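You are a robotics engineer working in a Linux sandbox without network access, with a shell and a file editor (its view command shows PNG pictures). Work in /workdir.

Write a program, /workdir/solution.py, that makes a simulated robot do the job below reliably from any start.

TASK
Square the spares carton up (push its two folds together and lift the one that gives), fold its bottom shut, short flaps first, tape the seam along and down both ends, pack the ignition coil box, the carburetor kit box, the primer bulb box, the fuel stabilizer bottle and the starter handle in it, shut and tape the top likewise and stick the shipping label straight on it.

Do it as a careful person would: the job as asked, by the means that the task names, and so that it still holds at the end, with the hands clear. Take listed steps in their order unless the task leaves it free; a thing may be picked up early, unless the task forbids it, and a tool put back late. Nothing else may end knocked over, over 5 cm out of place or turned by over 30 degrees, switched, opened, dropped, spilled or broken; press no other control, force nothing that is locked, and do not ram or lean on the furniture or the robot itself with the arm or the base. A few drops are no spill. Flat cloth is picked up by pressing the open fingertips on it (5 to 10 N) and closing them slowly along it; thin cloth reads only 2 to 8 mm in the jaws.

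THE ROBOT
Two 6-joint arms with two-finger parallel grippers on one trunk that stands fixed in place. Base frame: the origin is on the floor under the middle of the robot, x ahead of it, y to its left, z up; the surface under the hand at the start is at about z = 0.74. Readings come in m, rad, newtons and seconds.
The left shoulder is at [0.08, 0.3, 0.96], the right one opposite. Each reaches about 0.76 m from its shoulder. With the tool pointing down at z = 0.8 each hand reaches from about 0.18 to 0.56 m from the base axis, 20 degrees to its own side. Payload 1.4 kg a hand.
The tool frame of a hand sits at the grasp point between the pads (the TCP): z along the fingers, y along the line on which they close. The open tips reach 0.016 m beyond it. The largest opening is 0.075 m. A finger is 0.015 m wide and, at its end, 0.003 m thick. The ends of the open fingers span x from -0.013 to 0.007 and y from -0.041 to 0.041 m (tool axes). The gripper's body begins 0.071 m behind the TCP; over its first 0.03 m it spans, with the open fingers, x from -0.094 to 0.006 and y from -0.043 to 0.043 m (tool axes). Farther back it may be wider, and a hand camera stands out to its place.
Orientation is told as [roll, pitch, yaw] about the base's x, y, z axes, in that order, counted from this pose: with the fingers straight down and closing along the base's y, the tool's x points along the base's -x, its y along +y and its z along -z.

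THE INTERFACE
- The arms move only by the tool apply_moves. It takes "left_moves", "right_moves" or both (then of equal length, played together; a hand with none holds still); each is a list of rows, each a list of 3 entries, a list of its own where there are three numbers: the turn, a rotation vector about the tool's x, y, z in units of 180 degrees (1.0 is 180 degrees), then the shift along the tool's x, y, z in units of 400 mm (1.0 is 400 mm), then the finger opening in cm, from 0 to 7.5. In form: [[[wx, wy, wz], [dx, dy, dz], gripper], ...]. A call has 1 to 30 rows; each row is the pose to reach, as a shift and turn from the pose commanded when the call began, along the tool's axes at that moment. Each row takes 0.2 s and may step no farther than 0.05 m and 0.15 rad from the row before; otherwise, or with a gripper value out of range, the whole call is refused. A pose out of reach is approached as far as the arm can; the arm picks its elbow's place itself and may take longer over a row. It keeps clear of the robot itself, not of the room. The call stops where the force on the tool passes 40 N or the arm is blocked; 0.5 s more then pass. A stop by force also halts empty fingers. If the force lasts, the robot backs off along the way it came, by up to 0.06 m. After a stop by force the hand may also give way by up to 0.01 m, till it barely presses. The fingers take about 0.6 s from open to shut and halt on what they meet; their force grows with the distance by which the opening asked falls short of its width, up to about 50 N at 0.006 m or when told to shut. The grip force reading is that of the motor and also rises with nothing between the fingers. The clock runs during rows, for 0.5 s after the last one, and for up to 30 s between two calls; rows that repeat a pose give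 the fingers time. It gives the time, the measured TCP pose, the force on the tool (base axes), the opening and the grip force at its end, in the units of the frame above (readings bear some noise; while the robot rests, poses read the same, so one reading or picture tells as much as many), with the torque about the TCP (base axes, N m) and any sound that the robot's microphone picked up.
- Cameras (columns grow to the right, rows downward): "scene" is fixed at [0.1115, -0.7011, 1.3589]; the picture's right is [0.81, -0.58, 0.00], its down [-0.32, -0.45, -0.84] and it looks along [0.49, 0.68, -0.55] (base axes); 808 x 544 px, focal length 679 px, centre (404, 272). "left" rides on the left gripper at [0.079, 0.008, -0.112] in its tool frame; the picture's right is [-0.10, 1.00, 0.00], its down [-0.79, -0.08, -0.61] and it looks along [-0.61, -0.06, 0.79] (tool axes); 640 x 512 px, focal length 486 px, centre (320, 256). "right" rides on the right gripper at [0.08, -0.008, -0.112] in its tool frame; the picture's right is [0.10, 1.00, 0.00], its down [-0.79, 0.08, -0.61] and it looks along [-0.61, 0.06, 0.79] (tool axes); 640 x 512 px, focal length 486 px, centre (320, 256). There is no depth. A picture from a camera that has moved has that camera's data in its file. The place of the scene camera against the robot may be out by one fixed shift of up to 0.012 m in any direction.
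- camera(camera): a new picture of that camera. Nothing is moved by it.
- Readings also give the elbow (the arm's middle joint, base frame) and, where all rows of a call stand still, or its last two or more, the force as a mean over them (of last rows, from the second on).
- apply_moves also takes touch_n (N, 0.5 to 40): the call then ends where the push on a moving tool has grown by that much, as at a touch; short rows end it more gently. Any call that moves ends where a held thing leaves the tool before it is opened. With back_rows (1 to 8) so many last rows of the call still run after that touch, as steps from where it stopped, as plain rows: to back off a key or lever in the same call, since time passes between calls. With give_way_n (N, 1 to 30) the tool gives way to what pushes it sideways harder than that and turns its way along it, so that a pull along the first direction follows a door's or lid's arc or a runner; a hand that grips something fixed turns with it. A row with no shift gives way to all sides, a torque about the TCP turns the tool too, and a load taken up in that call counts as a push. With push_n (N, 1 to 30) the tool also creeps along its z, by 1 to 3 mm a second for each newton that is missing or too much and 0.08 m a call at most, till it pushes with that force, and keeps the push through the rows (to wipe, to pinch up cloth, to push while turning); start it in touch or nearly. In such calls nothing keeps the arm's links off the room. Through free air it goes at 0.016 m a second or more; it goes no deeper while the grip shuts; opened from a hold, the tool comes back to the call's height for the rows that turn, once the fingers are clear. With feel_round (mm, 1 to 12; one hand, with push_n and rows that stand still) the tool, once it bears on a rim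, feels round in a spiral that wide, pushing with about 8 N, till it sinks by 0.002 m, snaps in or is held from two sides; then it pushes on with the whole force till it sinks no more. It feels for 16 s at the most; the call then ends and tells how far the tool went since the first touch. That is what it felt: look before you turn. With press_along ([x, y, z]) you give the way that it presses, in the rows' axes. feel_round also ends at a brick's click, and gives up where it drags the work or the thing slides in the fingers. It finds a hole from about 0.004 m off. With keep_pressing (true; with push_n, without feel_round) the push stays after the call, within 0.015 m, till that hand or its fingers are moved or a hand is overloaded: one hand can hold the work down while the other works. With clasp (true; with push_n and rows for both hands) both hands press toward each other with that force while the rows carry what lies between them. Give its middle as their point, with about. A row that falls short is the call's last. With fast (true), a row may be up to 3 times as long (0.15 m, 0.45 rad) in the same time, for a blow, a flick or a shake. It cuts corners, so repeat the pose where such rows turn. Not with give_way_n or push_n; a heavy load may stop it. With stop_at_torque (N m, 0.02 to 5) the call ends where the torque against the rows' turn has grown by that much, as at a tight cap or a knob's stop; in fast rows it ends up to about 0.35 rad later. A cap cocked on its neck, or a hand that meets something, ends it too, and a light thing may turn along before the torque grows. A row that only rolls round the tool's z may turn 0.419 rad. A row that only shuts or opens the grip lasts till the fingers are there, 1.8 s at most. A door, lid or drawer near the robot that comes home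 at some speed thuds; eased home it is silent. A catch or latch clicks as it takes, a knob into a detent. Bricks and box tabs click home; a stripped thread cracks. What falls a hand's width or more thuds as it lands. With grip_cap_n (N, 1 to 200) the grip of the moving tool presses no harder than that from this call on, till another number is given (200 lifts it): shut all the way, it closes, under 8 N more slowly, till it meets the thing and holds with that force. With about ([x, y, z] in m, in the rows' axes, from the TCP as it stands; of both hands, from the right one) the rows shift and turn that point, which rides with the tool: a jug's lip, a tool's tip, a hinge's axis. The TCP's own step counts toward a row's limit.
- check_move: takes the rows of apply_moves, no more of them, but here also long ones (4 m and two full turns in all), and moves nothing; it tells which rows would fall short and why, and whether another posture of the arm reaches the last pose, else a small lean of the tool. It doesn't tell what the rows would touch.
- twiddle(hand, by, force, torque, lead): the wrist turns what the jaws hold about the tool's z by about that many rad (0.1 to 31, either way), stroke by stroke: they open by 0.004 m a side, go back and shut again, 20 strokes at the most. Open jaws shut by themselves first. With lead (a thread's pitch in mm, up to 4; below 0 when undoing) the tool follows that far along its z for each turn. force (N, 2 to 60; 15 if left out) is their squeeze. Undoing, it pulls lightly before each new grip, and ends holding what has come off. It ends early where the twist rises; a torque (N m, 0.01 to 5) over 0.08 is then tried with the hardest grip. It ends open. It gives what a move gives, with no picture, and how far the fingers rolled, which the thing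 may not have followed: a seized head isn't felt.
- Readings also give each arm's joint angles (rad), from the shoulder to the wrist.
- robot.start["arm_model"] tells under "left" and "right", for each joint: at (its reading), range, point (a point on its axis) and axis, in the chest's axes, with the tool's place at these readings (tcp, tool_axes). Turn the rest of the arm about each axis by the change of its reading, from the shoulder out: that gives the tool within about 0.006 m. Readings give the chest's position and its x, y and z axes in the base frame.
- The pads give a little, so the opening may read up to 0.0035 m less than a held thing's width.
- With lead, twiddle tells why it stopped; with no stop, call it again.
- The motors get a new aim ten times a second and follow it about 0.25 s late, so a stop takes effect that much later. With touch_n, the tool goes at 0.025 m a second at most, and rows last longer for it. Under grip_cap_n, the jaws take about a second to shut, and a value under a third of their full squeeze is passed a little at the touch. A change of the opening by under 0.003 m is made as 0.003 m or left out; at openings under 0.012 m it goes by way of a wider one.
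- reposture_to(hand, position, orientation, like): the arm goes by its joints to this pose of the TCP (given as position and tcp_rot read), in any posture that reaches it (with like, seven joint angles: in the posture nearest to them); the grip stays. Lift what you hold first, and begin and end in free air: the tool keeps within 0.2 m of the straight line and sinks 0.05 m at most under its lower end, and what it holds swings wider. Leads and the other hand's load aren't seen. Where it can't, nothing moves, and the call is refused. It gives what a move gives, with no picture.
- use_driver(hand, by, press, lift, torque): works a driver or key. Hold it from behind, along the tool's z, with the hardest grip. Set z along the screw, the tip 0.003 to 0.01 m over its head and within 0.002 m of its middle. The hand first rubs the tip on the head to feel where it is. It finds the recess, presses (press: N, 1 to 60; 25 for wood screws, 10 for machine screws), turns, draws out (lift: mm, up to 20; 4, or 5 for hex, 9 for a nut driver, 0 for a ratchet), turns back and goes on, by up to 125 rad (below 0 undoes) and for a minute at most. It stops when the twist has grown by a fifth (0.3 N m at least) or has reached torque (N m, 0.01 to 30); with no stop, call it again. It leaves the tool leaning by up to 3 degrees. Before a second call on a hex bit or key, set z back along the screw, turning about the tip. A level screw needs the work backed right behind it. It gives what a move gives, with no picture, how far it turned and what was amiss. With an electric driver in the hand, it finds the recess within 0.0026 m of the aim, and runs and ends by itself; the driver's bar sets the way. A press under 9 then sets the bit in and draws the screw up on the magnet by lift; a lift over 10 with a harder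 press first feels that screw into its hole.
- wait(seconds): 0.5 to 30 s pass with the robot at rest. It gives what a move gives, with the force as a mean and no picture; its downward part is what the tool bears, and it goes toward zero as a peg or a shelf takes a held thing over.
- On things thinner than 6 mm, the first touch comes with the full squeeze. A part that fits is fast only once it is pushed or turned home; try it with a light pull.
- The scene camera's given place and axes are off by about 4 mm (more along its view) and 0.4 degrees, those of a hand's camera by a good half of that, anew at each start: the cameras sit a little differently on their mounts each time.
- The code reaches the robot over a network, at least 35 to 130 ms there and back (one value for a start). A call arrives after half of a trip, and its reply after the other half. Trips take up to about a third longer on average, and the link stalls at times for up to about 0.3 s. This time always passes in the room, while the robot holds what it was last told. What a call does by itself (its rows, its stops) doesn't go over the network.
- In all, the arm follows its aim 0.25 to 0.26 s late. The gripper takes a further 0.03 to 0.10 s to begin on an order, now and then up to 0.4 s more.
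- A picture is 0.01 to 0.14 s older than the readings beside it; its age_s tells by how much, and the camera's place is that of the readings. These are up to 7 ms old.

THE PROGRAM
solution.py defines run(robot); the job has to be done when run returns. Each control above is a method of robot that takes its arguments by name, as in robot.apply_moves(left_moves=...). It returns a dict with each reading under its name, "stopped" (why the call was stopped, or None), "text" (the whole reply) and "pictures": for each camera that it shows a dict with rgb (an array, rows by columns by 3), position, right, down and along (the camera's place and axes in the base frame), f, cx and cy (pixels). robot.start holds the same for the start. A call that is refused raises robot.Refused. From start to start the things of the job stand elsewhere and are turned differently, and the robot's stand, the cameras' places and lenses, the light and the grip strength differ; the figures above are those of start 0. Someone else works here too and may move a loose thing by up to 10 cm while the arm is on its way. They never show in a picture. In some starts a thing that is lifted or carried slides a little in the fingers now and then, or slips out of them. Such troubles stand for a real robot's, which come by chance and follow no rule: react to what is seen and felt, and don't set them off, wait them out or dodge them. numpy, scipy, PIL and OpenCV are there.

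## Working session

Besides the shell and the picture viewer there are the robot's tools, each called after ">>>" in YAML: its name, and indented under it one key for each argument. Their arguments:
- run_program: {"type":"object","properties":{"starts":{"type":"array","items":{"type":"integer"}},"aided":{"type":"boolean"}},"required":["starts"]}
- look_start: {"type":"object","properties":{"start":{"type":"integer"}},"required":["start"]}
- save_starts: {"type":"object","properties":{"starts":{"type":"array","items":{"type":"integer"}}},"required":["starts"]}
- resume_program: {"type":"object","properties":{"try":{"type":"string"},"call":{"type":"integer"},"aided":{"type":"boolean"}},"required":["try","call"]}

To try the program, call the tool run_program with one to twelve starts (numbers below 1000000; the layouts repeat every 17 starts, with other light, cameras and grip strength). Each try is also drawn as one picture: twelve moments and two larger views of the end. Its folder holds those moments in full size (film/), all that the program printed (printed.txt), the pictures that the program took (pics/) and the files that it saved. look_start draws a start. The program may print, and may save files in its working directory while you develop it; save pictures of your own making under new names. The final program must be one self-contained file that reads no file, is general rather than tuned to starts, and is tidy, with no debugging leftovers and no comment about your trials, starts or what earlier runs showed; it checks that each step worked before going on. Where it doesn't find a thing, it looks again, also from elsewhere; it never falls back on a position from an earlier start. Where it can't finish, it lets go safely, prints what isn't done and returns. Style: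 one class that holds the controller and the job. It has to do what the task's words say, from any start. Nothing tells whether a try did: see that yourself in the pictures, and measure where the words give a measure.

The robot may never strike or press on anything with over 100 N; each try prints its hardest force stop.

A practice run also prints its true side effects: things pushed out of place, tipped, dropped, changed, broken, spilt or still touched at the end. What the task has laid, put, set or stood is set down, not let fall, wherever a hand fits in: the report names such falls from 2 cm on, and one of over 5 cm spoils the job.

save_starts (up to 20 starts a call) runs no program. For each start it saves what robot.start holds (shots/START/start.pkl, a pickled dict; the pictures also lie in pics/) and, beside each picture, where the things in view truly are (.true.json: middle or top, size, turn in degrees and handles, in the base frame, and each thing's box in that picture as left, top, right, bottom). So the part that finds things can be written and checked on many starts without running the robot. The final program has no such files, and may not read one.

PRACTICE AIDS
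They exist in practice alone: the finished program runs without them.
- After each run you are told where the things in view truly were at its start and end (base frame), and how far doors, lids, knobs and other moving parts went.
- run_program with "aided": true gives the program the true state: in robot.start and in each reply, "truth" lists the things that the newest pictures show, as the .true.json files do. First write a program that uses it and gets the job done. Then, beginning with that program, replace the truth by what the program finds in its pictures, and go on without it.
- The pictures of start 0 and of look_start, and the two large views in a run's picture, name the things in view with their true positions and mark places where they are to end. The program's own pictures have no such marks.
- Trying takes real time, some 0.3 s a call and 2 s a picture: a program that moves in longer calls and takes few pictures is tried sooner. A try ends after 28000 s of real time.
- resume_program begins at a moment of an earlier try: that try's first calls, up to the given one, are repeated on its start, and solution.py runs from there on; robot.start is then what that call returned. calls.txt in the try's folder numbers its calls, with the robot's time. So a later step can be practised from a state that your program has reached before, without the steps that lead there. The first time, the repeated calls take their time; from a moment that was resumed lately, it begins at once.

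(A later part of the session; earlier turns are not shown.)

```bash
cd /workdir; cat src/f_arrange.py src/f_square.py src/j_run.py
```

```text
    # ------------------------------------------------------------ handling things

    def take(self, h, name, grasp):
        """Grips a thing from above and lifts it."""
        ware = WARES[name]
        self.approach(h, name, (grasp[0] + 0.065 * UP, grasp[1]), min(7.5, 100 * ware.width + 2.5))
        p, R = gripping(self.things[name], grasp)
        self.move({h: [(p + 0.024 * UP, R)]}, speed=0.08)
        self.settle(h, within=0.002)
        self.move({h: [(p,)]}, speed=0.04, hold=1)
        self.settle(h, within=0.002)
        self.nudge(h, grip=0, hold=5, grip_cap_n=ware.squeeze)
        print("   grip", name[:7], self.reading[h + "_width"], self.reading[h + "_grasp_force"])  #D
        if not -0.006 < self.reading[h + "_width"] - ware.width < 0.004:
            self.nudge(h, grip=min(7.5, 100 * self.reading[h + "_width"] + 2.5), hold=3)
            raise RuntimeError(f"the {name} wasn't gripped as it should be")
        self.hand[h].home = self.things.pop(name)
        self.hold(h, name, grasp)
        self.nudge(h, 0.01 * UP, speed=0.03)
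        self.nudge(h, 0.05 * UP, speed=0.08)
        self.see_held(h)  #D

    def put(self, h, goal, rise=0.06):
        """Sets what a hand holds down from above."""
        hand, name = self.hand[h], self.hand[h].load
        self.travel(h, *gripping(altered(goal, origin=goal.origin + rise * UP), hand.grasp))
        self.see_held(h)
        if rise > 0.06:
            self.check_carton()
        p, R = gripping(goal, hand.grasp)
        for height, speed in ((rise, 0.08), (0.02, 0.08)):
            self.move({h: [(p + height * UP, R)]}, speed=speed)
            self.settle(h, within=0.002)
        self.move({h: [(p + 0.004 * UP,)]}, speed=0.04)
        hand.weight = 0.0
        self.move({h: [(p, R, None, -0.5 * UP)]}, speed=0.03, hold=1)
        self.rep(h)  #D
        self.hold(h)
        self.things[name] = make_thing(goal.origin + (lowest(moved(SHAPES[name], ZERO, goal.axes))) * UP,
                                       about(UP, heading(goal.axes[:, 0])))
        self.nudge(h, grip=100 * WARES[name].width + 0.9, push=ZERO, hold=3)
        self.move({h: [(p + 0.03 * UP,)]}, speed=0.05)
        self.move({h: [(p + rise * UP,)]})

    def plan_move(self, name, goal, rise=0.06, leans=(0,)):
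        """Which hand takes a spare to the goal, with which grasp, and how it lands there; None if neither can."""
        spare, thing, plans = SPARES[name], self.things[name], []
        way, end, tilt, ahead, lean, pitch = np.array(list(product(
            (0, 180), (0, 180), (-40, -30, -20, -15, -10, -5, 0, 10, 20, 30, 40), np.unique(np.linspace(*spare.stretch, 5)),
            leans, (0, 7, -7) if len(leans) > 1 else (0,)))).T
        G = about(UP, way) @ about(Y, -tilt) @ about(X, 180)
        g = np.outer(ahead, X) + max(0.005, spare.size[2] - 0.019) * UP - G @ TIP
        A = goal.axes @ about(X, lean) @ about(Y, pitch) @ about(UP, end)
        o = goal.origin + np.outer(np.abs(A[:, 2, :2]) @ spare.size[:2] / 2, UP)
        boxes, table = self.obstacles(name)[1:], FURNITURE[:1]
        take, put = (thing.origin + g @ thing.axes.T, thing.axes @ G), (o + np.einsum("nij,nj->ni", A, g), A @ G)
        stages = [(p + up * UP, R, boxes, table) for (p, R), ups in ((put, (0, rise / 3, rise)), (take, (0, 0.065))) for up in ups]
        costs = 8 * abs(ahead - np.mean(spare.stretch)) + abs(lean) / 100 + abs(tilt) / 300 + abs(pitch) / 50
        for h in HANDS:
            k, worth = self.best(h, stages, costs, 100 * spare.width + 0.5)
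            if k is not None:
                plans.append(SimpleNamespace(hand=h, grasp=(g[k], G[k]), goal=make_thing(o[k], A[k]), rise=rise, worth=worth))
                print("   move plan", name[:7], h, way[k], end[k], tilt[k], ahead[k], lean[k], pitch[k], round(worth, 2))  #D
        return max(plans, key=lambda plan: plan.worth, default=None)

    def transfer(self, name, plan):
        self.park(OTHER[plan.hand])
        self.take(plan.hand, name, plan.grasp)
        self.put(plan.hand, plan.goal, plan.rise)

    # ------------------------------------------------------------ making room

    def on_table(self, points):
        """How far inside the table's edge points lie."""
        centre, axes, half = self.table
        return (half - np.abs((points - centre) @ axes))[..., :2].min(-1)

    def fixtures(self):
        """The things on the table that mustn't be pushed."""
        return self.obstacles("carton", *SPARES)[len(FURNITURE):]

    def choose_places(self):
        """Where the carton is to stand: across the robot for most work, and slanted for the long flaps and the tape."""
        def worth(place, usual):
            room = min(box_distance(place.origin, self.fixtures()).min() - 0.175, self.on_table(place.origin) - 0.09, 0)
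            return 3 * room - norm(place.origin[:2] - usual)

        def taping_worth(place):
            runs, places, normals = (part[np.linspace(0, len(part) - 1, 12, dtype=int)] for part in tape_way(place))
            p, R = zip(*[gun_pose(GUN_GRASP, roller, seam(place)[1], lean) for roller, lean in zip(
                places + 0.02 * normals * (runs == runs[0])[:, None], np.interp(runs, *LEANS))])
            ease = self.ease("right", np.array(p), np.array(R), 2.2, self.obstacles("carton", "tape gun", *SPARES)).min()
            return worth(place, (0.42, -0.02)) + 0.04 * min(ease, 0.6) - abs(heading(place.axes[:, 0]) - 150) / 1000

        places = [standing(make_carton(vec(x, y, 0), about(UP, 90)))
                  for x, y in product(np.arange(0.37, 0.46, 0.01), np.arange(-0.06, 0.09, 0.02))]
        self.across = max(places, key=lambda place: worth(place, (0.39, 0)))
        self.hold("right", "tape gun", GUN_GRASP)
        self.slanted = max((shifted(place, (0, 0, twist)) for place, twist in product(places, (48, 54, 60))), key=taping_worth)
        self.hold("right")
        print("   places", self.across.origin, self.slanted.origin, heading(self.slanted.axes[:, 0]))  #D

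    def work_zone(self):
        """Where no spare should lie: round the places of the carton, and behind them."""
        return [(self.across.origin + 0.2 * X, np.eye(3), vec(0.2, 0.15, 1))] + [
            box for place in (self.across, self.slanted) for box in disc(place.origin, 0.19, 1)]

    def plan_drag(self, name, thing, half, changes, costs):
        """The best way to slide a thing of this half size by one of the changes (x, y, turn), as the changes along it."""
        grid = np.array(list(product(*[np.linspace(-size, size, int(size / 0.015) + 2) for size in half[:2]], [0])))
        grid, shares = grid @ about(UP, heading(thing.axes[:, 0])).T, np.linspace(0, 1, 13)[:, None]
        detours = np.r_[[ZERO], np.random.default_rng(0).normal(0, vec(0.05, 0.05, 15), (40, 3))]
        loose = self.obstacles(name, "tape gun", "label feeder", "leaflet")[len(FURNITURE):]
        found, least = None, np.inf
        for k in np.argsort(costs):
            if costs[k] < least:
                paths = shares * changes[k] + (1 - np.abs(2 * shares - 1)) * detours[:, None]
                middles = (thing.origin + paths) * vec(1, 1, 0) + (TABLE + 0.008) * UP
                points = middles[:, :, None] + (grid @ about(UP, -paths[..., 2].ravel())).reshape(*paths.shape[:2], -1, 3)
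                hard = box_distance(points, self.fixtures()).min((2, 3))
                totals = (costs[k] + norm(detours / vec(0.3, 0.3, 150)) + 0.4 * (box_distance(points, loose).min((1, 2)) < 0.008).sum(1)
                          + 200 * np.maximum(np.minimum(hard[0, 0] - 0.002 + 0.05 * shares.T, 0.02) - hard, 0).max(1)
                          + 100 * np.maximum(0.05 - self.on_table(middles)[:, 4:].min(1), 0))
                if totals.min() < least:
                    found, least = paths[totals.argmin()], totals.min()
        print("   drag plan", name[:7], found[6], found[-1], round(least, 2))  #D
        return found

    def drag(self, name, thing, path):
        """Slides the flat carton or a spare over the table by pressing the fingertips on it."""
        flat = name == "carton"
        boxes, around = panels(thing) if flat else moved(SHAPES[name], thing.origin, thing.axes), self.obstacles(name)
        height, force, grip = (2.5 * CARD, 8, 7.5) if flat else (SPARES[name].size[2], 4, 0)
        yaw, tilt, ahead = np.array(list(product(range(0, 360, 15), range(-60, 61, 10), (0, 0.07, -0.07) if flat else (0,)))).T
        R = about(UP, yaw) @ about(Y, tilt) @ DOWN
        p = touching(vec(*thing.origin[:2], TABLE + height) + np.outer(ahead, thing.axes[:, 0]), UP, R)
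        stages = []
        for change, rise in [(path[0], 0.05), (path[-1], 0.05)] + [(change, 0) for change in path[::3]]:
            spin = about(UP, change[2])
            shift = thing.origin - spin @ thing.origin + vec(*change[:2], 0)
            stages.append((p @ spin.T + shift + rise * UP, spin @ R, around, moved(boxes, shift, spin)))
        plans = {h: self.best(h, stages, abs(tilt) / 100 + 5 * abs(ahead), grip) for h in HANDS}
        h = max(HANDS, key=lambda hand: plans[hand][1])
        k = plans[h][0]
        if k is None:
            raise RuntimeError(f"the {name} is out of reach")
        print("   drag", name[:7], h, yaw[k], tilt[k], ahead[k], round(plans[h][1], 2))  #D
        grasp = (p[k] - thing.origin) @ thing.axes, thing.axes.T @ R[k]
        self.park(OTHER[h])
        if flat:
            self.travel(h, p[k] + 0.05 * UP, R[k], grip)
            self.check_carton()
        else:
            self.approach(h, name, (grasp[0] + 0.05 * UP, grasp[1]), grip)
            thing = self.things[name]
        way = [gripping(shifted(thing, change), grasp) for change in path]
        self.move({h: [(way[0][0] + 0.01 * UP, way[0][1])]}, speed=0.08)
        self.settle(h, within=0.002)
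        self.move({h: [way[0], (None, None, None, -force * UP)]}, speed=0.04, hold=1)
        self.move({h: [(*b, None, force * (0.3 * unit(b[0] - a[0]) - UP)) for a, b in zip(way, way[1:])]}, speed=0.06, hold=1)
        self.rep(h)  #D
        self.move({h: [(*self.pose(h), None, ZERO), (self.pose(h)[0] + 0.05 * UP,)]}, speed=0.06)
        if flat:
            self.carton = shifted(thing, path[-1])
            self.see_carton()
        else:
            self.things[name] = shifted(thing, path[-1])
            self.see(name, h)

    def bring(self, name, zone):
        """Moves a spare to a handy place outside the zone: carries it where it can be gripped, else drags it."""
        thing = self.things[name]
        side, reach, bearing = np.array(list(product((1, -1), np.arange(0.26, 0.57, 0.05), range(-60, 91, 7)))).T
        spots = np.c_[COLUMN[0] + reach * cos(bearing), side * (COLUMN[1] + reach * sin(bearing)), np.full(len(side), TABLE)]
        room = np.minimum(box_distance(spots, self.obstacles(name)[1:]).min(1), self.on_table(spots) + 0.015)
        costs = (norm(spots - thing.origin) + 10 * np.maximum(0.09 - room, 0) + 3 * np.maximum(abs(reach - 0.37) - 0.06, 0)
                 + (box_distance(spots, zone).min(1) < 0.055) + 0.3 * (side < 0) + (norm(spots - thing.origin) < 0.03))
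        free = [k for k in np.argsort(costs) if room[k] > 0.06]
        for k, twist in product(free[:8] if self.plan_move(name, thing) else [], (0, 45, -45)):
            plan = self.plan_move(name, make_thing(spots[k], about(UP, side[k] * bearing[k] + twist)))
            if plan and plan.worth > 0:
                return self.transfer(name, plan)
        if not free:
            raise RuntimeError(f"there is no room for the {name}")
        changes = (spots[free] - thing.origin) * vec(1, 1, 0)
        return self.drag(name, thing, self.plan_drag(name, thing, SPARES[name].size / 2, changes, 3 * costs[free]))

    def arrange(self):
        """Clears the work place of spares, and slides the flat carton to where both hands get at its folds."""
        half = vec((LENGTH + WIDTH) / 2 + CARD, HEIGHT / 2 + FLAP, 1)
        for _ in range(12):
            carton = self.carton
            goals = np.array([(*carton.origin[:2], heading(carton.axes[:, 0])),
                              *product(np.arange(0.33, 0.46, 0.03), np.arange(-0.04, 0.15, 0.03), range(-125, -54, 10))])
            changes = wrap(goals - goals[0])
            costs = np.abs(wrap(goals - vec(0.38, 0.02, -85))) @ vec(10, 6, 0.02) - (norm(changes) == 0)
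            costs += np.interp([self.square_worth(shifted(carton, change)) for change in changes], (-3, 0, 0.6), (30, 2, 0))
            path = self.plan_drag("carton", carton, half, changes, costs)
            zone = [(c.origin, about(UP, heading(c.axes[:, 0])), half + 0.01) for c in (shifted(carton, change) for change in path)]
            zone = zone[2:] * bool(path.any()) + [(*zone[-1][:2], vec(half[0] + 0.055, 0.06, 1))] + self.work_zone()
            astray = [name for name in SPARES if box_distance(
                self.things[name].origin + SPARES[name].balls[:, :3] @ self.things[name].axes.T, zone).min() < SPARES[name].size[2] / 2]
            print("   astray", astray)  #D
            if astray:
                self.bring(min(astray, key=lambda name: norm(self.things[name].origin - COLUMN)), zone)
            elif path.any():
                self.drag("carton", carton, path)
            else:
                return
        raise RuntimeError("the work place couldn't be cleared")

    # ------------------------------------------------------------ squaring the carton up

    @staticmethod
    def fold_pose(carton, h, skew, gap=0.0, rise=0.0, push=ZERO):
        """The pose in which a hand's shut tips bear with their leading corner on its fold of the lying carton."""
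        along = level(heading(carton.axes[:, 0]))
        tip = walls(carton)[0][0] * vec(1, 1, 0) + (TABLE + rise) * UP
        tip = tip - SIDE[h] * (LENGTH / 2 + 0.003 + gap) * along
        if h == "right":
            tip = tip + WIDTH * (along * cos(skew) + UP * sin(skew)) + 0.0015 * UP
        lean = np.interp(skew, [110, 150], [66, 78]) if h == "right" else 60
        R = frame(SIDE[h] * along * cos(lean) - UP * sin(lean), np.cross(along, UP))
        return tip - R @ TIP, R, 0, push

    def square_worth(self, carton):
        boxes, worths = self.obstacles("carton", *SPARES)[1:], []
        for h in HANDS:
            p, R, _, _ = zip(*[self.fold_pose(carton, h, *stage) for stage in (
                (0, 0.015), (0, 0.035, 0.05), (45,), (85, 0, 0.04 * (h == "right")), (145,))])
            worths.append(self.ease(h, np.array(p), np.array(R), 0, boxes).min())
        return min(worths)

    def square(self, rise, force):
        """Pushes the folds together, lifts the right one, and bends the walls past square so that they stay."""
        carton, off = self.carton, {h: np.zeros(3) for h in HANDS}
        along = level(heading(carton.axes[:, 0]))
        across, skew = np.cross(UP, along), carton.skew if carton.skew > 8 else 2

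        def at(h, *args, **options):
            p, *rest = self.fold_pose(carton, h, *args, **options)
            return p + off[h], *rest

        def miss(h, skew):
            p, R = at(h, skew)[:2]
            return self.point(h) - p - R @ TIP

        def lift(skews, speed):
            """Takes the right fold along its arc, and tells whether it has come along."""
            ways = {"left": [], "right": []}
            for skew in skews:
                wall = along * cos(skew) + UP * sin(skew)
                push = np.interp(skew, [2, 12], [0, 2]) * np.cross(wall, across) - wall * np.interp(skew, [20, 90], [force, 8])
                ways["left"].append(at("left", 0, push=-along * (push @ along) - 4 * UP))
                ways["right"].append(at("right", skew, push=push))
            self.move(ways, speed=speed)
            spot = WIDTH * wall + miss("right", skew) - along * (miss("left", 0) @ along)
            off["right"] -= 0.3 * across * (spot @ across)
            print("   lift %d: r %.4f skew %.0f" % (skew, norm(spot), np.degrees(np.arctan2(spot[2], spot @ along))), self.felt("right").round(1), (1e3 * miss("left", 0)).round(1))
            return abs(np.hypot(spot @ along, spot[2]) - WIDTH) < 0.011

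        self.reach({h: [at(h, skew, 0.015, 0.03)] for h in HANDS})
        self.maybe = [opened(carton, angle) for angle in (2, 22, 45, 87)]
        self.move({h: [at(h, skew, 0.014, 0.004)] for h in HANDS}, speed=0.06)
        self.move({h: [at(h, skew, 0.014, -0.005 * (h == "right"), -4 * UP * (h == "left" or skew < 8))] for h in HANDS}, speed=0.03, hold=2)
        if skew < 8:
            off["right"][2] = miss("right", 0)[2] + rise - WIDTH * sin(skew)
        self.move({"left": [at("left", 0, 0.004, push=along - 4 * UP)], "right": [at("right", skew, 0.008)]}, speed=0.03, hold=1)
        self.settle("right", within=0.001)
        self.move({"left": [at("left", 0, push=4 * along - 4 * UP)], "right": [at("right", skew, -0.014)]}, speed=0.02, hold=1)
        self.rep()
        for h in HANDS:
            off[h] += along * (miss(h, skew) @ along)
        steps = [([skew], 0.02)] + [(np.arange(max(a, skew), b + 1, 5), speed) for a, b, speed in (
            (5, 10, 0.015), (15, 25, 0.03), (30, 45, 0.05), (50, 70, 0.06), (75, 95, 0.06)) if b > skew]
        if abs((off["right"] - off["left"]) @ along) < 0.016 and all(lift(*step) for step in steps):
            off["right"][2] = 0.002
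            self.move({"right": [at("right", 97, push=-6 * UP)]}, hold=1)
            self.move({"left": [at("left", 0, 0.02, 0.02), at("left", 0, 0.035, 0.05)]})
            self.carton = opened(carton, 97.0)
            self.park("left")
            self.move({"right": [at("right", skew, push=-5 * UP) for skew in range(100, 146, 5)]}, speed=0.05)
            self.trace("over")
            self.wait(2)
            self.move({"right": [at("right", skew, push=-2 * UP) for skew in range(140, 94, -5)]
                       + [at("right", 90, 0, 0.012), at("right", 85, 0, 0.04)]}, speed=0.05)
            self.carton = opened(carton, 87.0)
        else:
            self.move({h: [(None, None, None, ZERO), (self.aim(h)[0] - 0.03 * SIDE[h] * along + 0.02 * UP,)] for h in HANDS}, speed=0.05)

    def square_up(self):
        for rise, force in ((0.0045, 15), (0.007, 18), (0.002, 20)) * 2:
            if self.carton.skew > 75:
                return
            if self.carton.skew < 8:
                self.arrange()
            self.square(rise, force)
            self.see_carton()
        raise RuntimeError("the carton doesn't open")

    # ------------------------------------------------------------ the whole job

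    def open_top(self):
        self.stand(TOP, self.across)
        self.splay()

    def let_go(self):
        """Takes the hands off what they touch, and sets down what they hold where it came from."""
        for h in HANDS:
            self.back_off(h)
        for h, hand in self.hand.items():
            if hand.load in WARES:
                self.put(h, hand.home)

    def attempt(self, step, *args):
        """Does a step; after a failure it lets go, looks and tries again. Tells whether the step was done."""
        for self.failures in range(5):
            try:
                if self.failures:
                    self.let_go()
                    if self.across:
                        self.see_carton()
                step(*args)
                return True
            except (RuntimeError, self.robot.Refused) as trouble:
                print("Trouble:", trouble)
                self.note()  #D
        return False

    def begin(self):
        self.survey()
        self.choose_places()

    def steps(self):
        def shut(end, name):
            return [(f"folding the {name}'s short flaps", self.shut_short, end),
                    (f"folding the {name}'s long flaps", self.shut_long, end), (f"taping the {name}", self.tape, end)]

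        return [("finding the things", self.begin), ("squaring the carton up", self.square_up), *shut(BOTTOM, "bottom"),
                ("standing the carton upright", self.open_top), *[(f"packing the {name}", self.pack, name) for name in SPARES],
                *shut(TOP, "top"), ("labelling the carton", self.label)]

    def work(self, steps):
        while steps and self.attempt(*steps[0][1:]):
            self.mark(steps[0][0])  #D
            steps = steps[1:]
        if steps:
            self.attempt(self.let_go)
            print("Not done:", ", ".join(step[0] for step in steps))
        for h in HANDS:
            self.attempt(self.park, h)
```

```bash
cd /workdir; cat src/g_job.py src/h_tape.py src/i_pack.py
```

```text
    # ------------------------------------------------------------ the carton

    def pair(self, options, stages_of):
        """The best of several ways to share a job between both hands: the way, and each hand's candidate."""
        found, worth = None, -np.inf
        for option in options:
            first, second = sorted(HANDS, key=lambda h: self.best(h, *stages_of(option, h))[1])
            stages, costs = stages_of(option, first)
            a, worth_a = self.best(first, stages, costs)
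            if a is None or worth_a < worth:
                continue
            others = [self.balls(first, self.solve(first, p[a], R[a])[0], 0) for p, R, *_ in stages]
            stages, costs = stages_of(option, second)
            b, worth_b = self.best(second, [(*stage, other) for stage, other in zip(stages, others)], costs)
            if b is not None and min(worth_a, worth_b) > worth:
                found, worth = (option, {first: a, second: b}), min(worth_a, worth_b)
        return found, worth

    def plan_carry(self, start, goal):
        """How both hands clasp the carton by two walls and take it to the goal: their ways and the plan's worth."""
        spin = rotvec_of(goal.axes @ start.axes.T)
        count = 2 + int(np.degrees(norm(spin)) / 8)
        cartons = [standing(start, origin=start.origin + (goal.origin - start.origin) * f, axes=turn(spin * f) @ start.axes)
                   for f in np.linspace(0, 1, count)]
        cartons = [start] + [altered(c, origin=c.origin + 0.014 * UP) for c in cartons] + [goal]
        around, lean, flip, roll = np.array(list(product(range(0, 360, 6), (52, 58, 64, 70), (0, 180), (0, 18, -18)))).T
        turns, boxes = about(X, around) @ about(Y, -lean) @ about(Y, -90) @ about(UP, 90 + flip + roll), self.obstacles("carton")

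        def poses(normal, carton, gap, rows=slice(None)):
            R = carton.axes @ frame(UP, normal) @ turns[rows]
            spot = normal * (np.abs(normal) @ vec(LENGTH, WIDTH, 0) / 2 + CARD + gap)
            return touching(carton.origin + carton.axes @ spot, carton.axes @ normal, R), R

        def stages_of(normal, h):
            some = [(start, 0.025), (goal, 0.025)] + [(c, 0) for c in [start, goal] + cartons[1:-1:3] + cartons[-2:-1]]
            return [(*poses(normal * SIDE[h], c, gap), boxes, panels(c)) for c, gap in some], abs(lean - 62) / 60 + abs(roll) / 50

        normals = [n for n in (X, -X, Y, -Y) if max(abs(c.axes[2] @ n) for c in (start, goal)) < 0.3
                   and (start.axes + goal.axes)[1] @ n > 0.3]
        found, worth = self.pair(normals, stages_of)
        if found is None:
            return SimpleNamespace(worth=worth, goal=goal)
        normal, picks = found
        steps = [(start, 0.025, 0), (start, 0, 0)] + [(c, 0, 7) for c in cartons] + [(goal, 0, 0), (goal, 0.025, 0)]
        ways = {h: [(*poses(normal * SIDE[h], c, gap, k), 0, -squeeze * SIDE[h] * c.axes @ normal) for c, gap, squeeze in steps]
                for h, k in picks.items()}
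        return SimpleNamespace(worth=worth, goal=goal, ways=ways,
                               note=(normal, {h: (around[k], lean[k], flip[k], roll[k]) for h, k in picks.items()}),  #D
                               )

    def carry(self, plan):
        print("   carry", plan.goal.origin[:2], round(heading(plan.goal.axes[:, 0])), plan.goal.axes[:, 2].round(), round(plan.worth, 2), str(plan.note).replace("np.int64", ""))  #D
        self.reach(plan.ways)
        self.maybe = [plan.goal]
        for rows, speed, hold in ((slice(1, 3), 0.05, 1), (slice(3, -3), 0.1, 0), (slice(-3, None), 0.05, 0)):
            self.move({h: way[rows] for h, way in plan.ways.items()}, speed=speed, hold=hold)
        self.carton, self.maybe = plan.goal, [self.carton]
        self.see_carton()

    @staticmethod
    def good_enough(plans):
        """The first plan that is at ease, else the best."""
        seen = []
        for plan in plans:
            seen.append(plan)
            if plan.worth > 0.35:
                break
        return max(seen, key=lambda plan: plan.worth)

    def stand(self, end, place):
        """Stands the carton at a work place with this end up: tips it as often as it takes, and turns it."""
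        def at(origin, bearing, tip=0):
            return standing(carton, origin=origin, axes=about(UP, wrap(bearing - now, 180)) @ carton.axes @ about(X, tip))

        for _ in range(8):
            carton, bearing = self.carton, heading(place.axes[:, 0])
            rise, now = (2 * end - 1) * carton.axes[2, 2], heading(carton.axes[:, 0])
            if rise > 0.9 and abs(wrap(bearing - now, 180)) < 8 and norm((carton.origin - place.origin)[:2]) < 0.02:
                return
            tips = [tip for tip in (90, -90) if (2 * end - 1) * (carton.axes @ about(X, tip))[2, 2] > rise + 0.5]
            if tips:
                spots = [self.across.origin + vec(x, y, 0) for y, x in product((0, 0.035, -0.035), (0, -0.025, 0.025))]
                tips.sort(key=lambda tip: (at(spots[0], 90, tip).axes @ at(spots[0], 90).axes.T)[2, 0])
                tipped = self.good_enough(altered(self.plan_carry(at(spot, 90), at(spot, 90, tip)), spot=spot)
                                          for spot, tip in product(spots, tips))
                there = abs(wrap(now - 90, 180)) < 5 and norm((carton.origin - tipped.spot)[:2]) < 0.012
                goals = [tipped.goal] + [at(tipped.spot, 90)] * (not there)
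            else:
                goals = [at(place.origin, bearing)] + [at(place.origin, now + wrap(bearing - now, 180) / 2)] * bool(
                    abs(wrap(bearing - now, 180)) > 20)
            plan = self.good_enough(self.plan_carry(carton, goal) for goal in goals)
            if plan.worth == -np.inf:
                raise RuntimeError("the carton can't be clasped")
            self.carry(plan)
        raise RuntimeError("the carton didn't come to stand as it should")

    # ------------------------------------------------------------ the flaps

    def plan_flap(self, h, carton, end, wall, stages, radius, side=1, aside=0.0, other=None, fence=()):
        """How a hand bears on a flap, from outside (side 1) or from inside (-1).

        A stage gives the flap's angle (None: at rest), the tips' gap from it and their distance from the hinge."""
        turns, follow = np.concatenate([self.turns] * 2), np.repeat([0.0, 0.3], len(self.turns))
        rest, boxes = carton.flaps[end, wall], self.obstacles("carton") + list(fence)
        head_on = np.abs(turns[:, :, 2] @ walls(carton)[2][wall])

        def poses(rows, angle, gap=0.0, out=radius):
            angle = rest if angle is None else angle
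            inner = max(angle, 0) if side > 0 else angle
            hinge, edge, face = flap_frame(carton, end, wall, inner)
            R = turn(np.outer(follow[rows], np.radians(inner) * np.cross(face, edge))) @ turns[rows]
            point = hinge + FLAP * flap_frame(carton, end, wall, angle)[1] - (FLAP - out) * edge
            return touching(point + side * (CARD / 2 + gap) * face + aside * walls(carton)[1][wall % 2], side * face, R), R, side * face

        def at(angle, gap=0.0, out=radius, force=0.0):
            p, R, face = poses(slice(k, k + 1), angle, gap, out)
            return p[0], R[0], 0, -face * force

        k, worth = self.best(h, [(*poses(slice(None), *stage)[:2], boxes,
                                  panels(bent(carton, end, [wall], rest if stage[0] is None else stage[0])), other) for stage in stages],
                             0.2 * (1 + side * turns[:, :, 2] @ flap_frame(carton, end, wall, side * 60)[2])
                             + 8 * np.maximum(head_on - 0.45, 0) * (rest < 25))
        return SimpleNamespace(hand=h, end=end, wall=wall, side=side, radius=radius, at=at, worth=worth, fresh=abs(rest) < 15, angle=rest,
                               force=CREASE[wall % 2] / radius)

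    def plan_flaps(self, end, flaps, stages, radius, side=1, asides=(0,)):
        """Each hand's work on the flap of its side. The arms keep to their sides of the carton's middle."""
        middle, along, inward, _ = walls(self.carton)
        near, far = sorted(flaps, key=lambda i: -middle[i][1])
        fence = [(self.carton.origin, frame(UP, inward[near]), vec(0.001, 0.4 if flaps == SHORT else 0.15, 0.6))]
        plans = [max((self.plan_flap(h, self.carton, end, wall, stages, radius, side, aside, fence=fence)
                      for aside in asides), key=lambda work: work.worth) for h, wall in zip(HANDS, (near, far))]
        return self.choose([plans], "the flaps are out of reach")

    @staticmethod
    def choose(plans, trouble):
        """The plan whose worst part is the best."""
        plans = [plan for plan in plans if min(part.worth for part in plan) > -np.inf]
        if not plans:
            raise RuntimeError(trouble)
        print("   plans", [[round(float(part.worth), 2) for part in plan] for plan in plans])
        return max(plans, key=lambda plan: min(part.worth for part in plan))

    def sweep(self, works, goal):
        """Pushes flaps on step by step, each time with the force that the last step took; tells whether they got there."""
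        for step in range(12):
            ways, gains = {}, []
            for work in works:
                angles = work.angle + work.side * np.arange(-20, 50, 1.5)
                misses = np.array([p + R @ TIP for p, R, *_ in map(work.at, angles)]) - self.point(work.hand)
                now = angles[np.argmin(norm(misses))]
                felt = self.felt(work.hand) @ work.at(now, force=1)[3]
                print("   sweep", work.hand, round(now), "off %.3f" % norm(misses).min(), "f %.1f" % felt, self.felt(work.hand).round(1))
                left = work.side * (goal - now)
                if step == 2 and work.fresh and felt < 0.35 * work.force:
                    return False
                if left > 3:
                    force = np.clip(felt, 0.5 * work.force, 1.4 * work.force)
                    ways[work.hand] = [work.at(now + work.side * min(22, left + 3) * f / 3, force=force) for f in (1, 2, 3)]
                    gains.append(work.side * (now - work.angle))
                work.angle = now
            if not ways or step > 1 and max(gains) < 2.5:
                break
            self.move(ways, speed=0.07, strict=False)
        return all(work.side * (goal - work.angle) < 12 for work in works)

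    @staticmethod
    def release(work):
        """The way on which a hand lets its flap spring back."""
        return [work.at(work.angle * f) for f in np.linspace(0.95, 0.5, 5)] + [work.at(0.45 * work.angle, 0.015)]

    def let_spring(self, works, seconds):
        """Holds the flaps till their creases have set, and lets them go."""
        self.trace("bent")
        self.wait(seconds)
        self.move({work.hand: self.release(work) for work in works}, speed=0.06)
        for work in works:
            self.carton = bent(self.carton, work.end, [work.wall], 0.58 * work.angle)
        self.see_carton()

    def splay(self):
        """Bends the short top flaps out, so that a hand fits into the carton."""
        stages = [(None, 0.012), (None, 0.012, FLAP + 0.02), (-18,), (-45,), (-80,)]
        works = self.plan_flaps(TOP, SHORT, stages, 0.056, -1, (0, 0.02, -0.02))
        self.reach({work.hand: [work.at(*stages[1])] for work in works})
        self.move({work.hand: [work.at(*stages[0]), work.at(None)] for work in works}, speed=0.06)
        self.settle(*HANDS, within=0.003)
        self.sweep(works, -80)
        self.let_spring(works, 4)

    def fold(self, end, flaps):
        """Bends two opposite flaps in at once, so that each hand takes up the other's push."""
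        works = self.plan_flaps(end, flaps, [(90,), (45,), (0,), (None, 0.004), (None, 0.02)], 0.055)
        self.reach({work.hand: [work.at(None, 0.02)] for work in works})
        self.move({work.hand: [work.at(None)] for work in works}, speed=0.05)
        self.settle(*HANDS, within=0.003)
        done = self.sweep(works, 90)
        self.let_spring(works, 4 if flaps == LONG else 0.5)
        return done

    def crease(self, end, angle):
        """Bends both short flaps on into the carton, so far that they spring back only till they lie level."""
        works = self.plan_flaps(end, SHORT, [(angle,), (90,), (None,), (None, 0.02)], 0.05, asides=(0, 0.02, -0.02))
        self.reach({work.hand: [work.at(None, 0.02)] for work in works})
        self.move({work.hand: [work.at(None)] for work in works}, speed=0.06)
        done = self.sweep(works, 90) and self.sweep(works, angle)
        self.let_spring(works, 10)
        return done

    def shut_short(self, end):
        self.stand(end, self.across)
        if self.carton.flaps[end, SHORT].min() < 30 and not self.fold(end, SHORT) or not self.crease(end, 145):
            raise RuntimeError("the short flaps didn't go down")

    def shut_long(self, end):
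        self.stand(end, self.slanted)
        if not self.fold(end, LONG):
            if self.failures and self.carton.flaps[end, LONG].max() < 15:
                self.shut_short(end)
            raise RuntimeError("the long flaps didn't go down")

    # ------------------------------------------------------------ taping

    def hold_flaps(self, end, force=15.0):
        """The left hand's open fingers lay both long flaps down, near the end at which the tape will arrive."""
        top, along = seam(self.carton)
        R = frame(-along * sin(38) - UP * cos(38), along)
        way = [(touching(top + 0.068 * along + (0.056 * cos(a) + gap) * UP, UP, R), R, min(7.5, 200 * (0.076 - 0.056 * sin(a))),
                -UP * push) for a, gap, push in [(35, 0.035, 0), (35, 0.005, 0)] + [(a, 0, (a - 40) / 5) for a in range(45, 91, 9)]]
        self.travel("left", *way[0][:3])
        self.check_carton()
        self.maybe = [self.carton]
        self.move({"left": way[1:] + [(None, None, None, -force * UP)]}, speed=0.04, hold=2)
        flaps = self.carton.flaps.copy()
        flaps[end] = 90
        self.carton = altered(self.carton, flaps=flaps)

    def tape(self, end):
        """Rolls the tape on from end to end and cuts it, while the left hand holds the flaps and the carton."""
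        self.stand(end, self.slanted)
        self.park("left")
        self.take("right", "tape gun", GUN_GRASP)
        self.hold_flaps(end)
        self.trace("held")
        (top, along), (runs, places, normals) = seam(self.carton), tape_way(self.carton)
        across, shift = np.cross(UP, along), np.zeros(3)
        forces = np.interp(np.abs(runs), [0.085, 0.097, 0.135, 0.148], [5.5, 3, 3, 5.5])

        def at(k, gap=0.0, force=1.0, ahead=0.0, drag=0.0, lean=None):
            onward = np.cross(across, normals[k])
            lean = np.interp(runs[k] + ahead, *LEANS) if lean is None else lean
            p, R = gun_pose(self.hand["right"].grasp, places[k] + shift + gap * normals[k] + ahead * onward, along, lean)
            return p, R, 0, drag * onward - force * forces[k] * normals[k]

        def backed(way, **options):
            down = self.hand["left"].push[2] * UP
            self.move({"right": way, "left": [(None, None, None, down - 0.7 * w[3] * vec(1, 1, 0)) for w in way]},
                      strict=False, **options)

        def roll(goal):
            before, urge = -9, 0.0
            for _ in range(20):
                off = self.point("right") - places - shift
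                k = np.argmin(norm(off - np.outer(off @ across, across)))
                pull = self.felt("right") @ np.cross(across, normals[k])
                print(f"   #{self.n} run {runs[k]:.3f} n {off[k] @ normals[k] * 1e3:.1f} side {(off[k] + shift) @ across * 1e3:.1f} Fn {-self.felt('right') @ normals[k]:.1f} drag {pull:.1f} w {self.reading['right_width']}")
                if runs[k] > goal - 0.005:
                    return
                before, urge = k, (urge + 1) * (k < before + 4)
                shift[:] -= 0.3 * across * ((off[k] + shift) @ across)
                if forces[k] > 5:
                    shift[:] += 0.7 * normals[k] * np.clip(off[k] @ normals[k], -0.005, 0.005)
                step = min(np.clip(-0.13 - runs[k] if runs[k] < -0.1 else 0.1 - runs[k], 0.011, 0.03), goal - runs[k])
                backed([at(k, ahead=step * f / 3, drag=1 + min(urge, 6)) for f in (1, 2, 3)], speed=0.05)
            raise RuntimeError("the tape gun doesn't roll on")

        self.travel("right", *at(0, 0.025)[:3])
        self.see_held("right")
        self.settle("right", within=0.002)
        backed([at(0, 0.008, 0), at(0)], speed=0.03, hold=3)
        shift += along * np.clip((self.point("right") - places[0]) @ along, -0.015, 0.015)
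        self.trace("touch")
        roll(-0.02)
        self.trace("half")
        self.hold_aside([self.balls("right", self.solve("right", *at(k)[:2])[0]) for k in np.searchsorted(runs, [-0.02, 0.03, 0.08, 0.12, runs[-1]])])
        roll(runs[-1])
        for lean in range(-45, -24, 5):
            backed([at(-1, lean=lean)], speed=0.05)
            if "snap" in self.reading["text"]:
                break
        else:
            raise RuntimeError("the tape wasn't cut")
        backed([at(-1, 0, 0, lean=lean), at(-1, 0.03, 0, lean=lean)], speed=0.04)
        self.move({"left": [(None, None, None, ZERO), (self.aim("left")[0] + 0.03 * UP,)]}, speed=0.06)
        self.park("left")
        self.put("right", self.hand["right"].home)
        self.see_carton()

    def hold_aside(self, gun_ways):
        """The left hand leaves the seam, which the tape holds by now, and presses on the carton beside it."""
        (top, along), (p, R) = seam(self.carton), self.aim("left")
        side, boxes = np.cross(along, UP), self.obstacles("carton")
        self.move({"left": [(p, R, None, ZERO), (p + 0.012 * UP,), (p + 0.012 * UP + 0.04 * side - 0.04 * R[:, 2],)]}, speed=0.06)
        spots = touching(top + 0.055 * side - 0.03 * along, UP, self.turns)
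        k, _ = self.best("left", [(spots + rise * UP, self.turns, boxes, panels(self.carton), other)
                                  for rise, other in [(0.03, gun_ways[0])] + [(0, other) for other in gun_ways]],
                         0.5 * (1 + self.turns[:, 2, 2]))
        if k is None:
            raise RuntimeError("the left hand can't hold the carton beside the seam")
        self.travel("left", spots[k] + 0.03 * UP, self.turns[k], 0)
        self.move({"left": [(spots[k],), (None, None, None, -12 * UP)]}, speed=0.05)

    # ------------------------------------------------------------ packing

    def plan_stowing(self, name):
        axes, slot = about(UP, heading(seam(self.carton, 90)[1])), SPARES[name].slot
        goal = make_thing(self.carton.origin - (HEIGHT / 2 - 1.5 * CARD) * UP + axes @ slot, axes)
        return self.plan_move(name, goal, HEIGHT + 0.03 - slot[2], np.sign(slot[1]) * vec(0, 5, 10, 14))

    def packed(self, name):
        return box_distance(self.things[name].origin, [(self.carton.origin, self.carton.axes, vec(LENGTH, WIDTH, 1) / 2)])[0] < 0

    def pack(self, name):
        for _ in range(4):
            if self.packed(name):
                return
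            self.stand(TOP, self.across)
            plan = self.plan_stowing(name)
            if plan:
                self.transfer(name, plan)
                self.trace("packed", plan.hand)  #D
                self.see_carton()
            else:
                self.bring(name, self.work_zone())
        raise RuntimeError(f"the {name} can't be put into the carton")

    # ------------------------------------------------------------ the label

    @staticmethod
    def label_pose(carton, pinch, angle, rise=0.0):
        """The tool pose in which the label's free end lies on its spot and the label rises from there at this angle."""
        top, along = seam(carton, 70)
        end, R = top + LABEL_ASIDE * np.cross(UP, along) + LABEL[1] / 2 * along, about(UP, heading(along) - 90) @ pinch
        return end + 0.99 * (LABEL[1] - PINCH) * (UP * sin(angle) - along * cos(angle)) + rise * UP - R @ TIP, R

    def plan_label(self, bearing):
        """How the right hand pinches the label so that it can also lay it on the carton when that has this bearing."""
        feeder, carton = self.things["label feeder"], standing(self.carton, origin=self.across.origin)
        carton = shifted(carton, (0, 0, wrap(bearing - heading(carton.axes[:, 0]), 180)))
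        tilt, flip = np.array(list(product((28, 35, 42, 49), (0, 180)))).T
        G = about(X, -90 - tilt) @ about(UP, flip)
        g = LABEL_END + PINCH * Y - G @ TIP
        boxes = self.obstacles("carton", "label feeder", *SPARES) + moved(SHAPES["label feeder"][:1], feeder.origin, feeder.axes)
        stages = [(feeder.origin + (g + shift) @ feeder.axes.T, feeder.axes @ G, boxes + panels(carton))
                  for shift in (ZERO, -0.035 * Y, PEEL)]
        stages += [(*self.label_pose(shifted(carton, (0, 0, twist)), G, *stage), boxes, panels(carton))
                   for stage, twist in product(((55, 0.03), (5,)), (-4, 4))]
        k, worth = self.best("right", stages, (tilt - 28) / 25, 0)
        print("   label plan", bearing, k, round(worth, 2))  #D
        return SimpleNamespace(worth=worth, place=carton, grasp=k is not None and (g[k], G[k]))

    def take_label(self, place, axes):
        """Pinches the label's end, coming level with it, and draws it off the feeder."""
        self.approach("right", "label feeder", (place - 0.035 * Y, axes), 3.0)
        feeder = self.things["label feeder"]
        self.move({"right": [gripping(feeder, (place - 0.025 * Y, axes))]}, speed=0.04)
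        self.settle("right")
        self.move({"right": [gripping(feeder, (place, axes))]}, speed=0.04)
        self.nudge("right", grip=0, hold=5, grip_cap_n=200)
        print("   label grip", self.reading["right_width"], self.reading["right_grasp_force"])  #D
        self.nudge("right", feeder.axes @ PEEL, speed=0.05)
        print("   label grip", self.reading["right_width"], self.reading["right_grasp_force"])  #D
        self.trace("label", "right")  #D
        if self.reading["right_width"] < 0.0001:
            raise RuntimeError("the label wasn't caught")
        self.hold("right", "label", (place, axes))
        hanging = np.array([(x, r * cos(42), -r * sin(42)) for x in (-0.025, 0.025) for r in (0.04, 0.07, 0.1)])
        self.hand["right"].held = np.c_[hanging @ axes + TIP, np.full(6, 0.015)]

    def lay_label(self):
        """Lands the label's free end, lowers it taut, and lets go while the left hand holds it down."""
        (top, along), pinch = seam(self.carton, 70), self.hand["right"].grasp[1]
        across, steep = np.cross(UP, along), 14 - np.degrees(np.arcsin(pinch[2, 2]))
        spots, boxes = touching(top + LABEL_ASIDE * across, UP, self.turns), self.obstacles("carton")
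        low = arm_balls(self.arm["right"], self.solve("right", *self.label_pose(self.carton, pinch, 5))[0], hand_balls(-1, 0))
        k, _ = self.best("left", [(spots + x * along + z * UP, self.turns, boxes, panels(self.carton), other)
                                  for x, z, other in ((0.035, 0, low), (0.035, 0.03, low), (-0.05, 0, None))],
                         1 + self.turns[:, :, 2] @ unit(UP + 0.5 * along))
        if k is None:
            raise RuntimeError("the left hand can't press the label on")
        self.travel("right", *self.label_pose(self.carton, pinch, steep, 0.03))
        self.check_carton()
        self.settle("right")
        self.move({"right": [self.label_pose(self.carton, pinch, angle) for angle in np.linspace(steep, 5, 6)]}, speed=0.04)
        self.hold("right")
        self.travel("left", spots[k] + 0.035 * along + 0.03 * UP, self.turns[k], 0)
        self.move({"left": [(spots[k] + 0.035 * along,), (None, None, None, -6 * UP)]}, speed=0.05)
        self.nudge("right", grip=1.0, hold=2)
        self.nudge("right", -0.04 * along, speed=0.04)
        self.nudge("right", 0.05 * (UP - along))
        self.park("right")
        way = [(None, None, None, ZERO), (self.aim("left")[0] + 0.008 * UP,)]
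        for i, x in enumerate(np.linspace(0.047, -0.047, 6)):
            for y in (-0.025, 0, 0.025)[::1 - 2 * (i % 2)]:
                p = spots[k] + x * along + y * across
                way += [(p + gap * UP, None, None, -push * UP) for gap, push in (
                    (0.008, 0), (0, 2.4), (0, 4.8), (0, 4.8), (0, 2.4), (0.008, 0))]
        self.move({"left": way}, speed=0.14)
        self.nudge("left", 0.04 * UP)
        self.trace("labelled", "left")  #D

    def label(self):
        if not self.hand["right"].load:
            plan = max(map(self.plan_label, (80, 70, 60, 50)), key=lambda plan: min(plan.worth, 0.8))
            if not plan.grasp:
                raise RuntimeError("the label is out of reach")
            self.stand(TOP, plan.place)
            self.park("left")
            self.take_label(*plan.grasp)
        self.lay_label()
```

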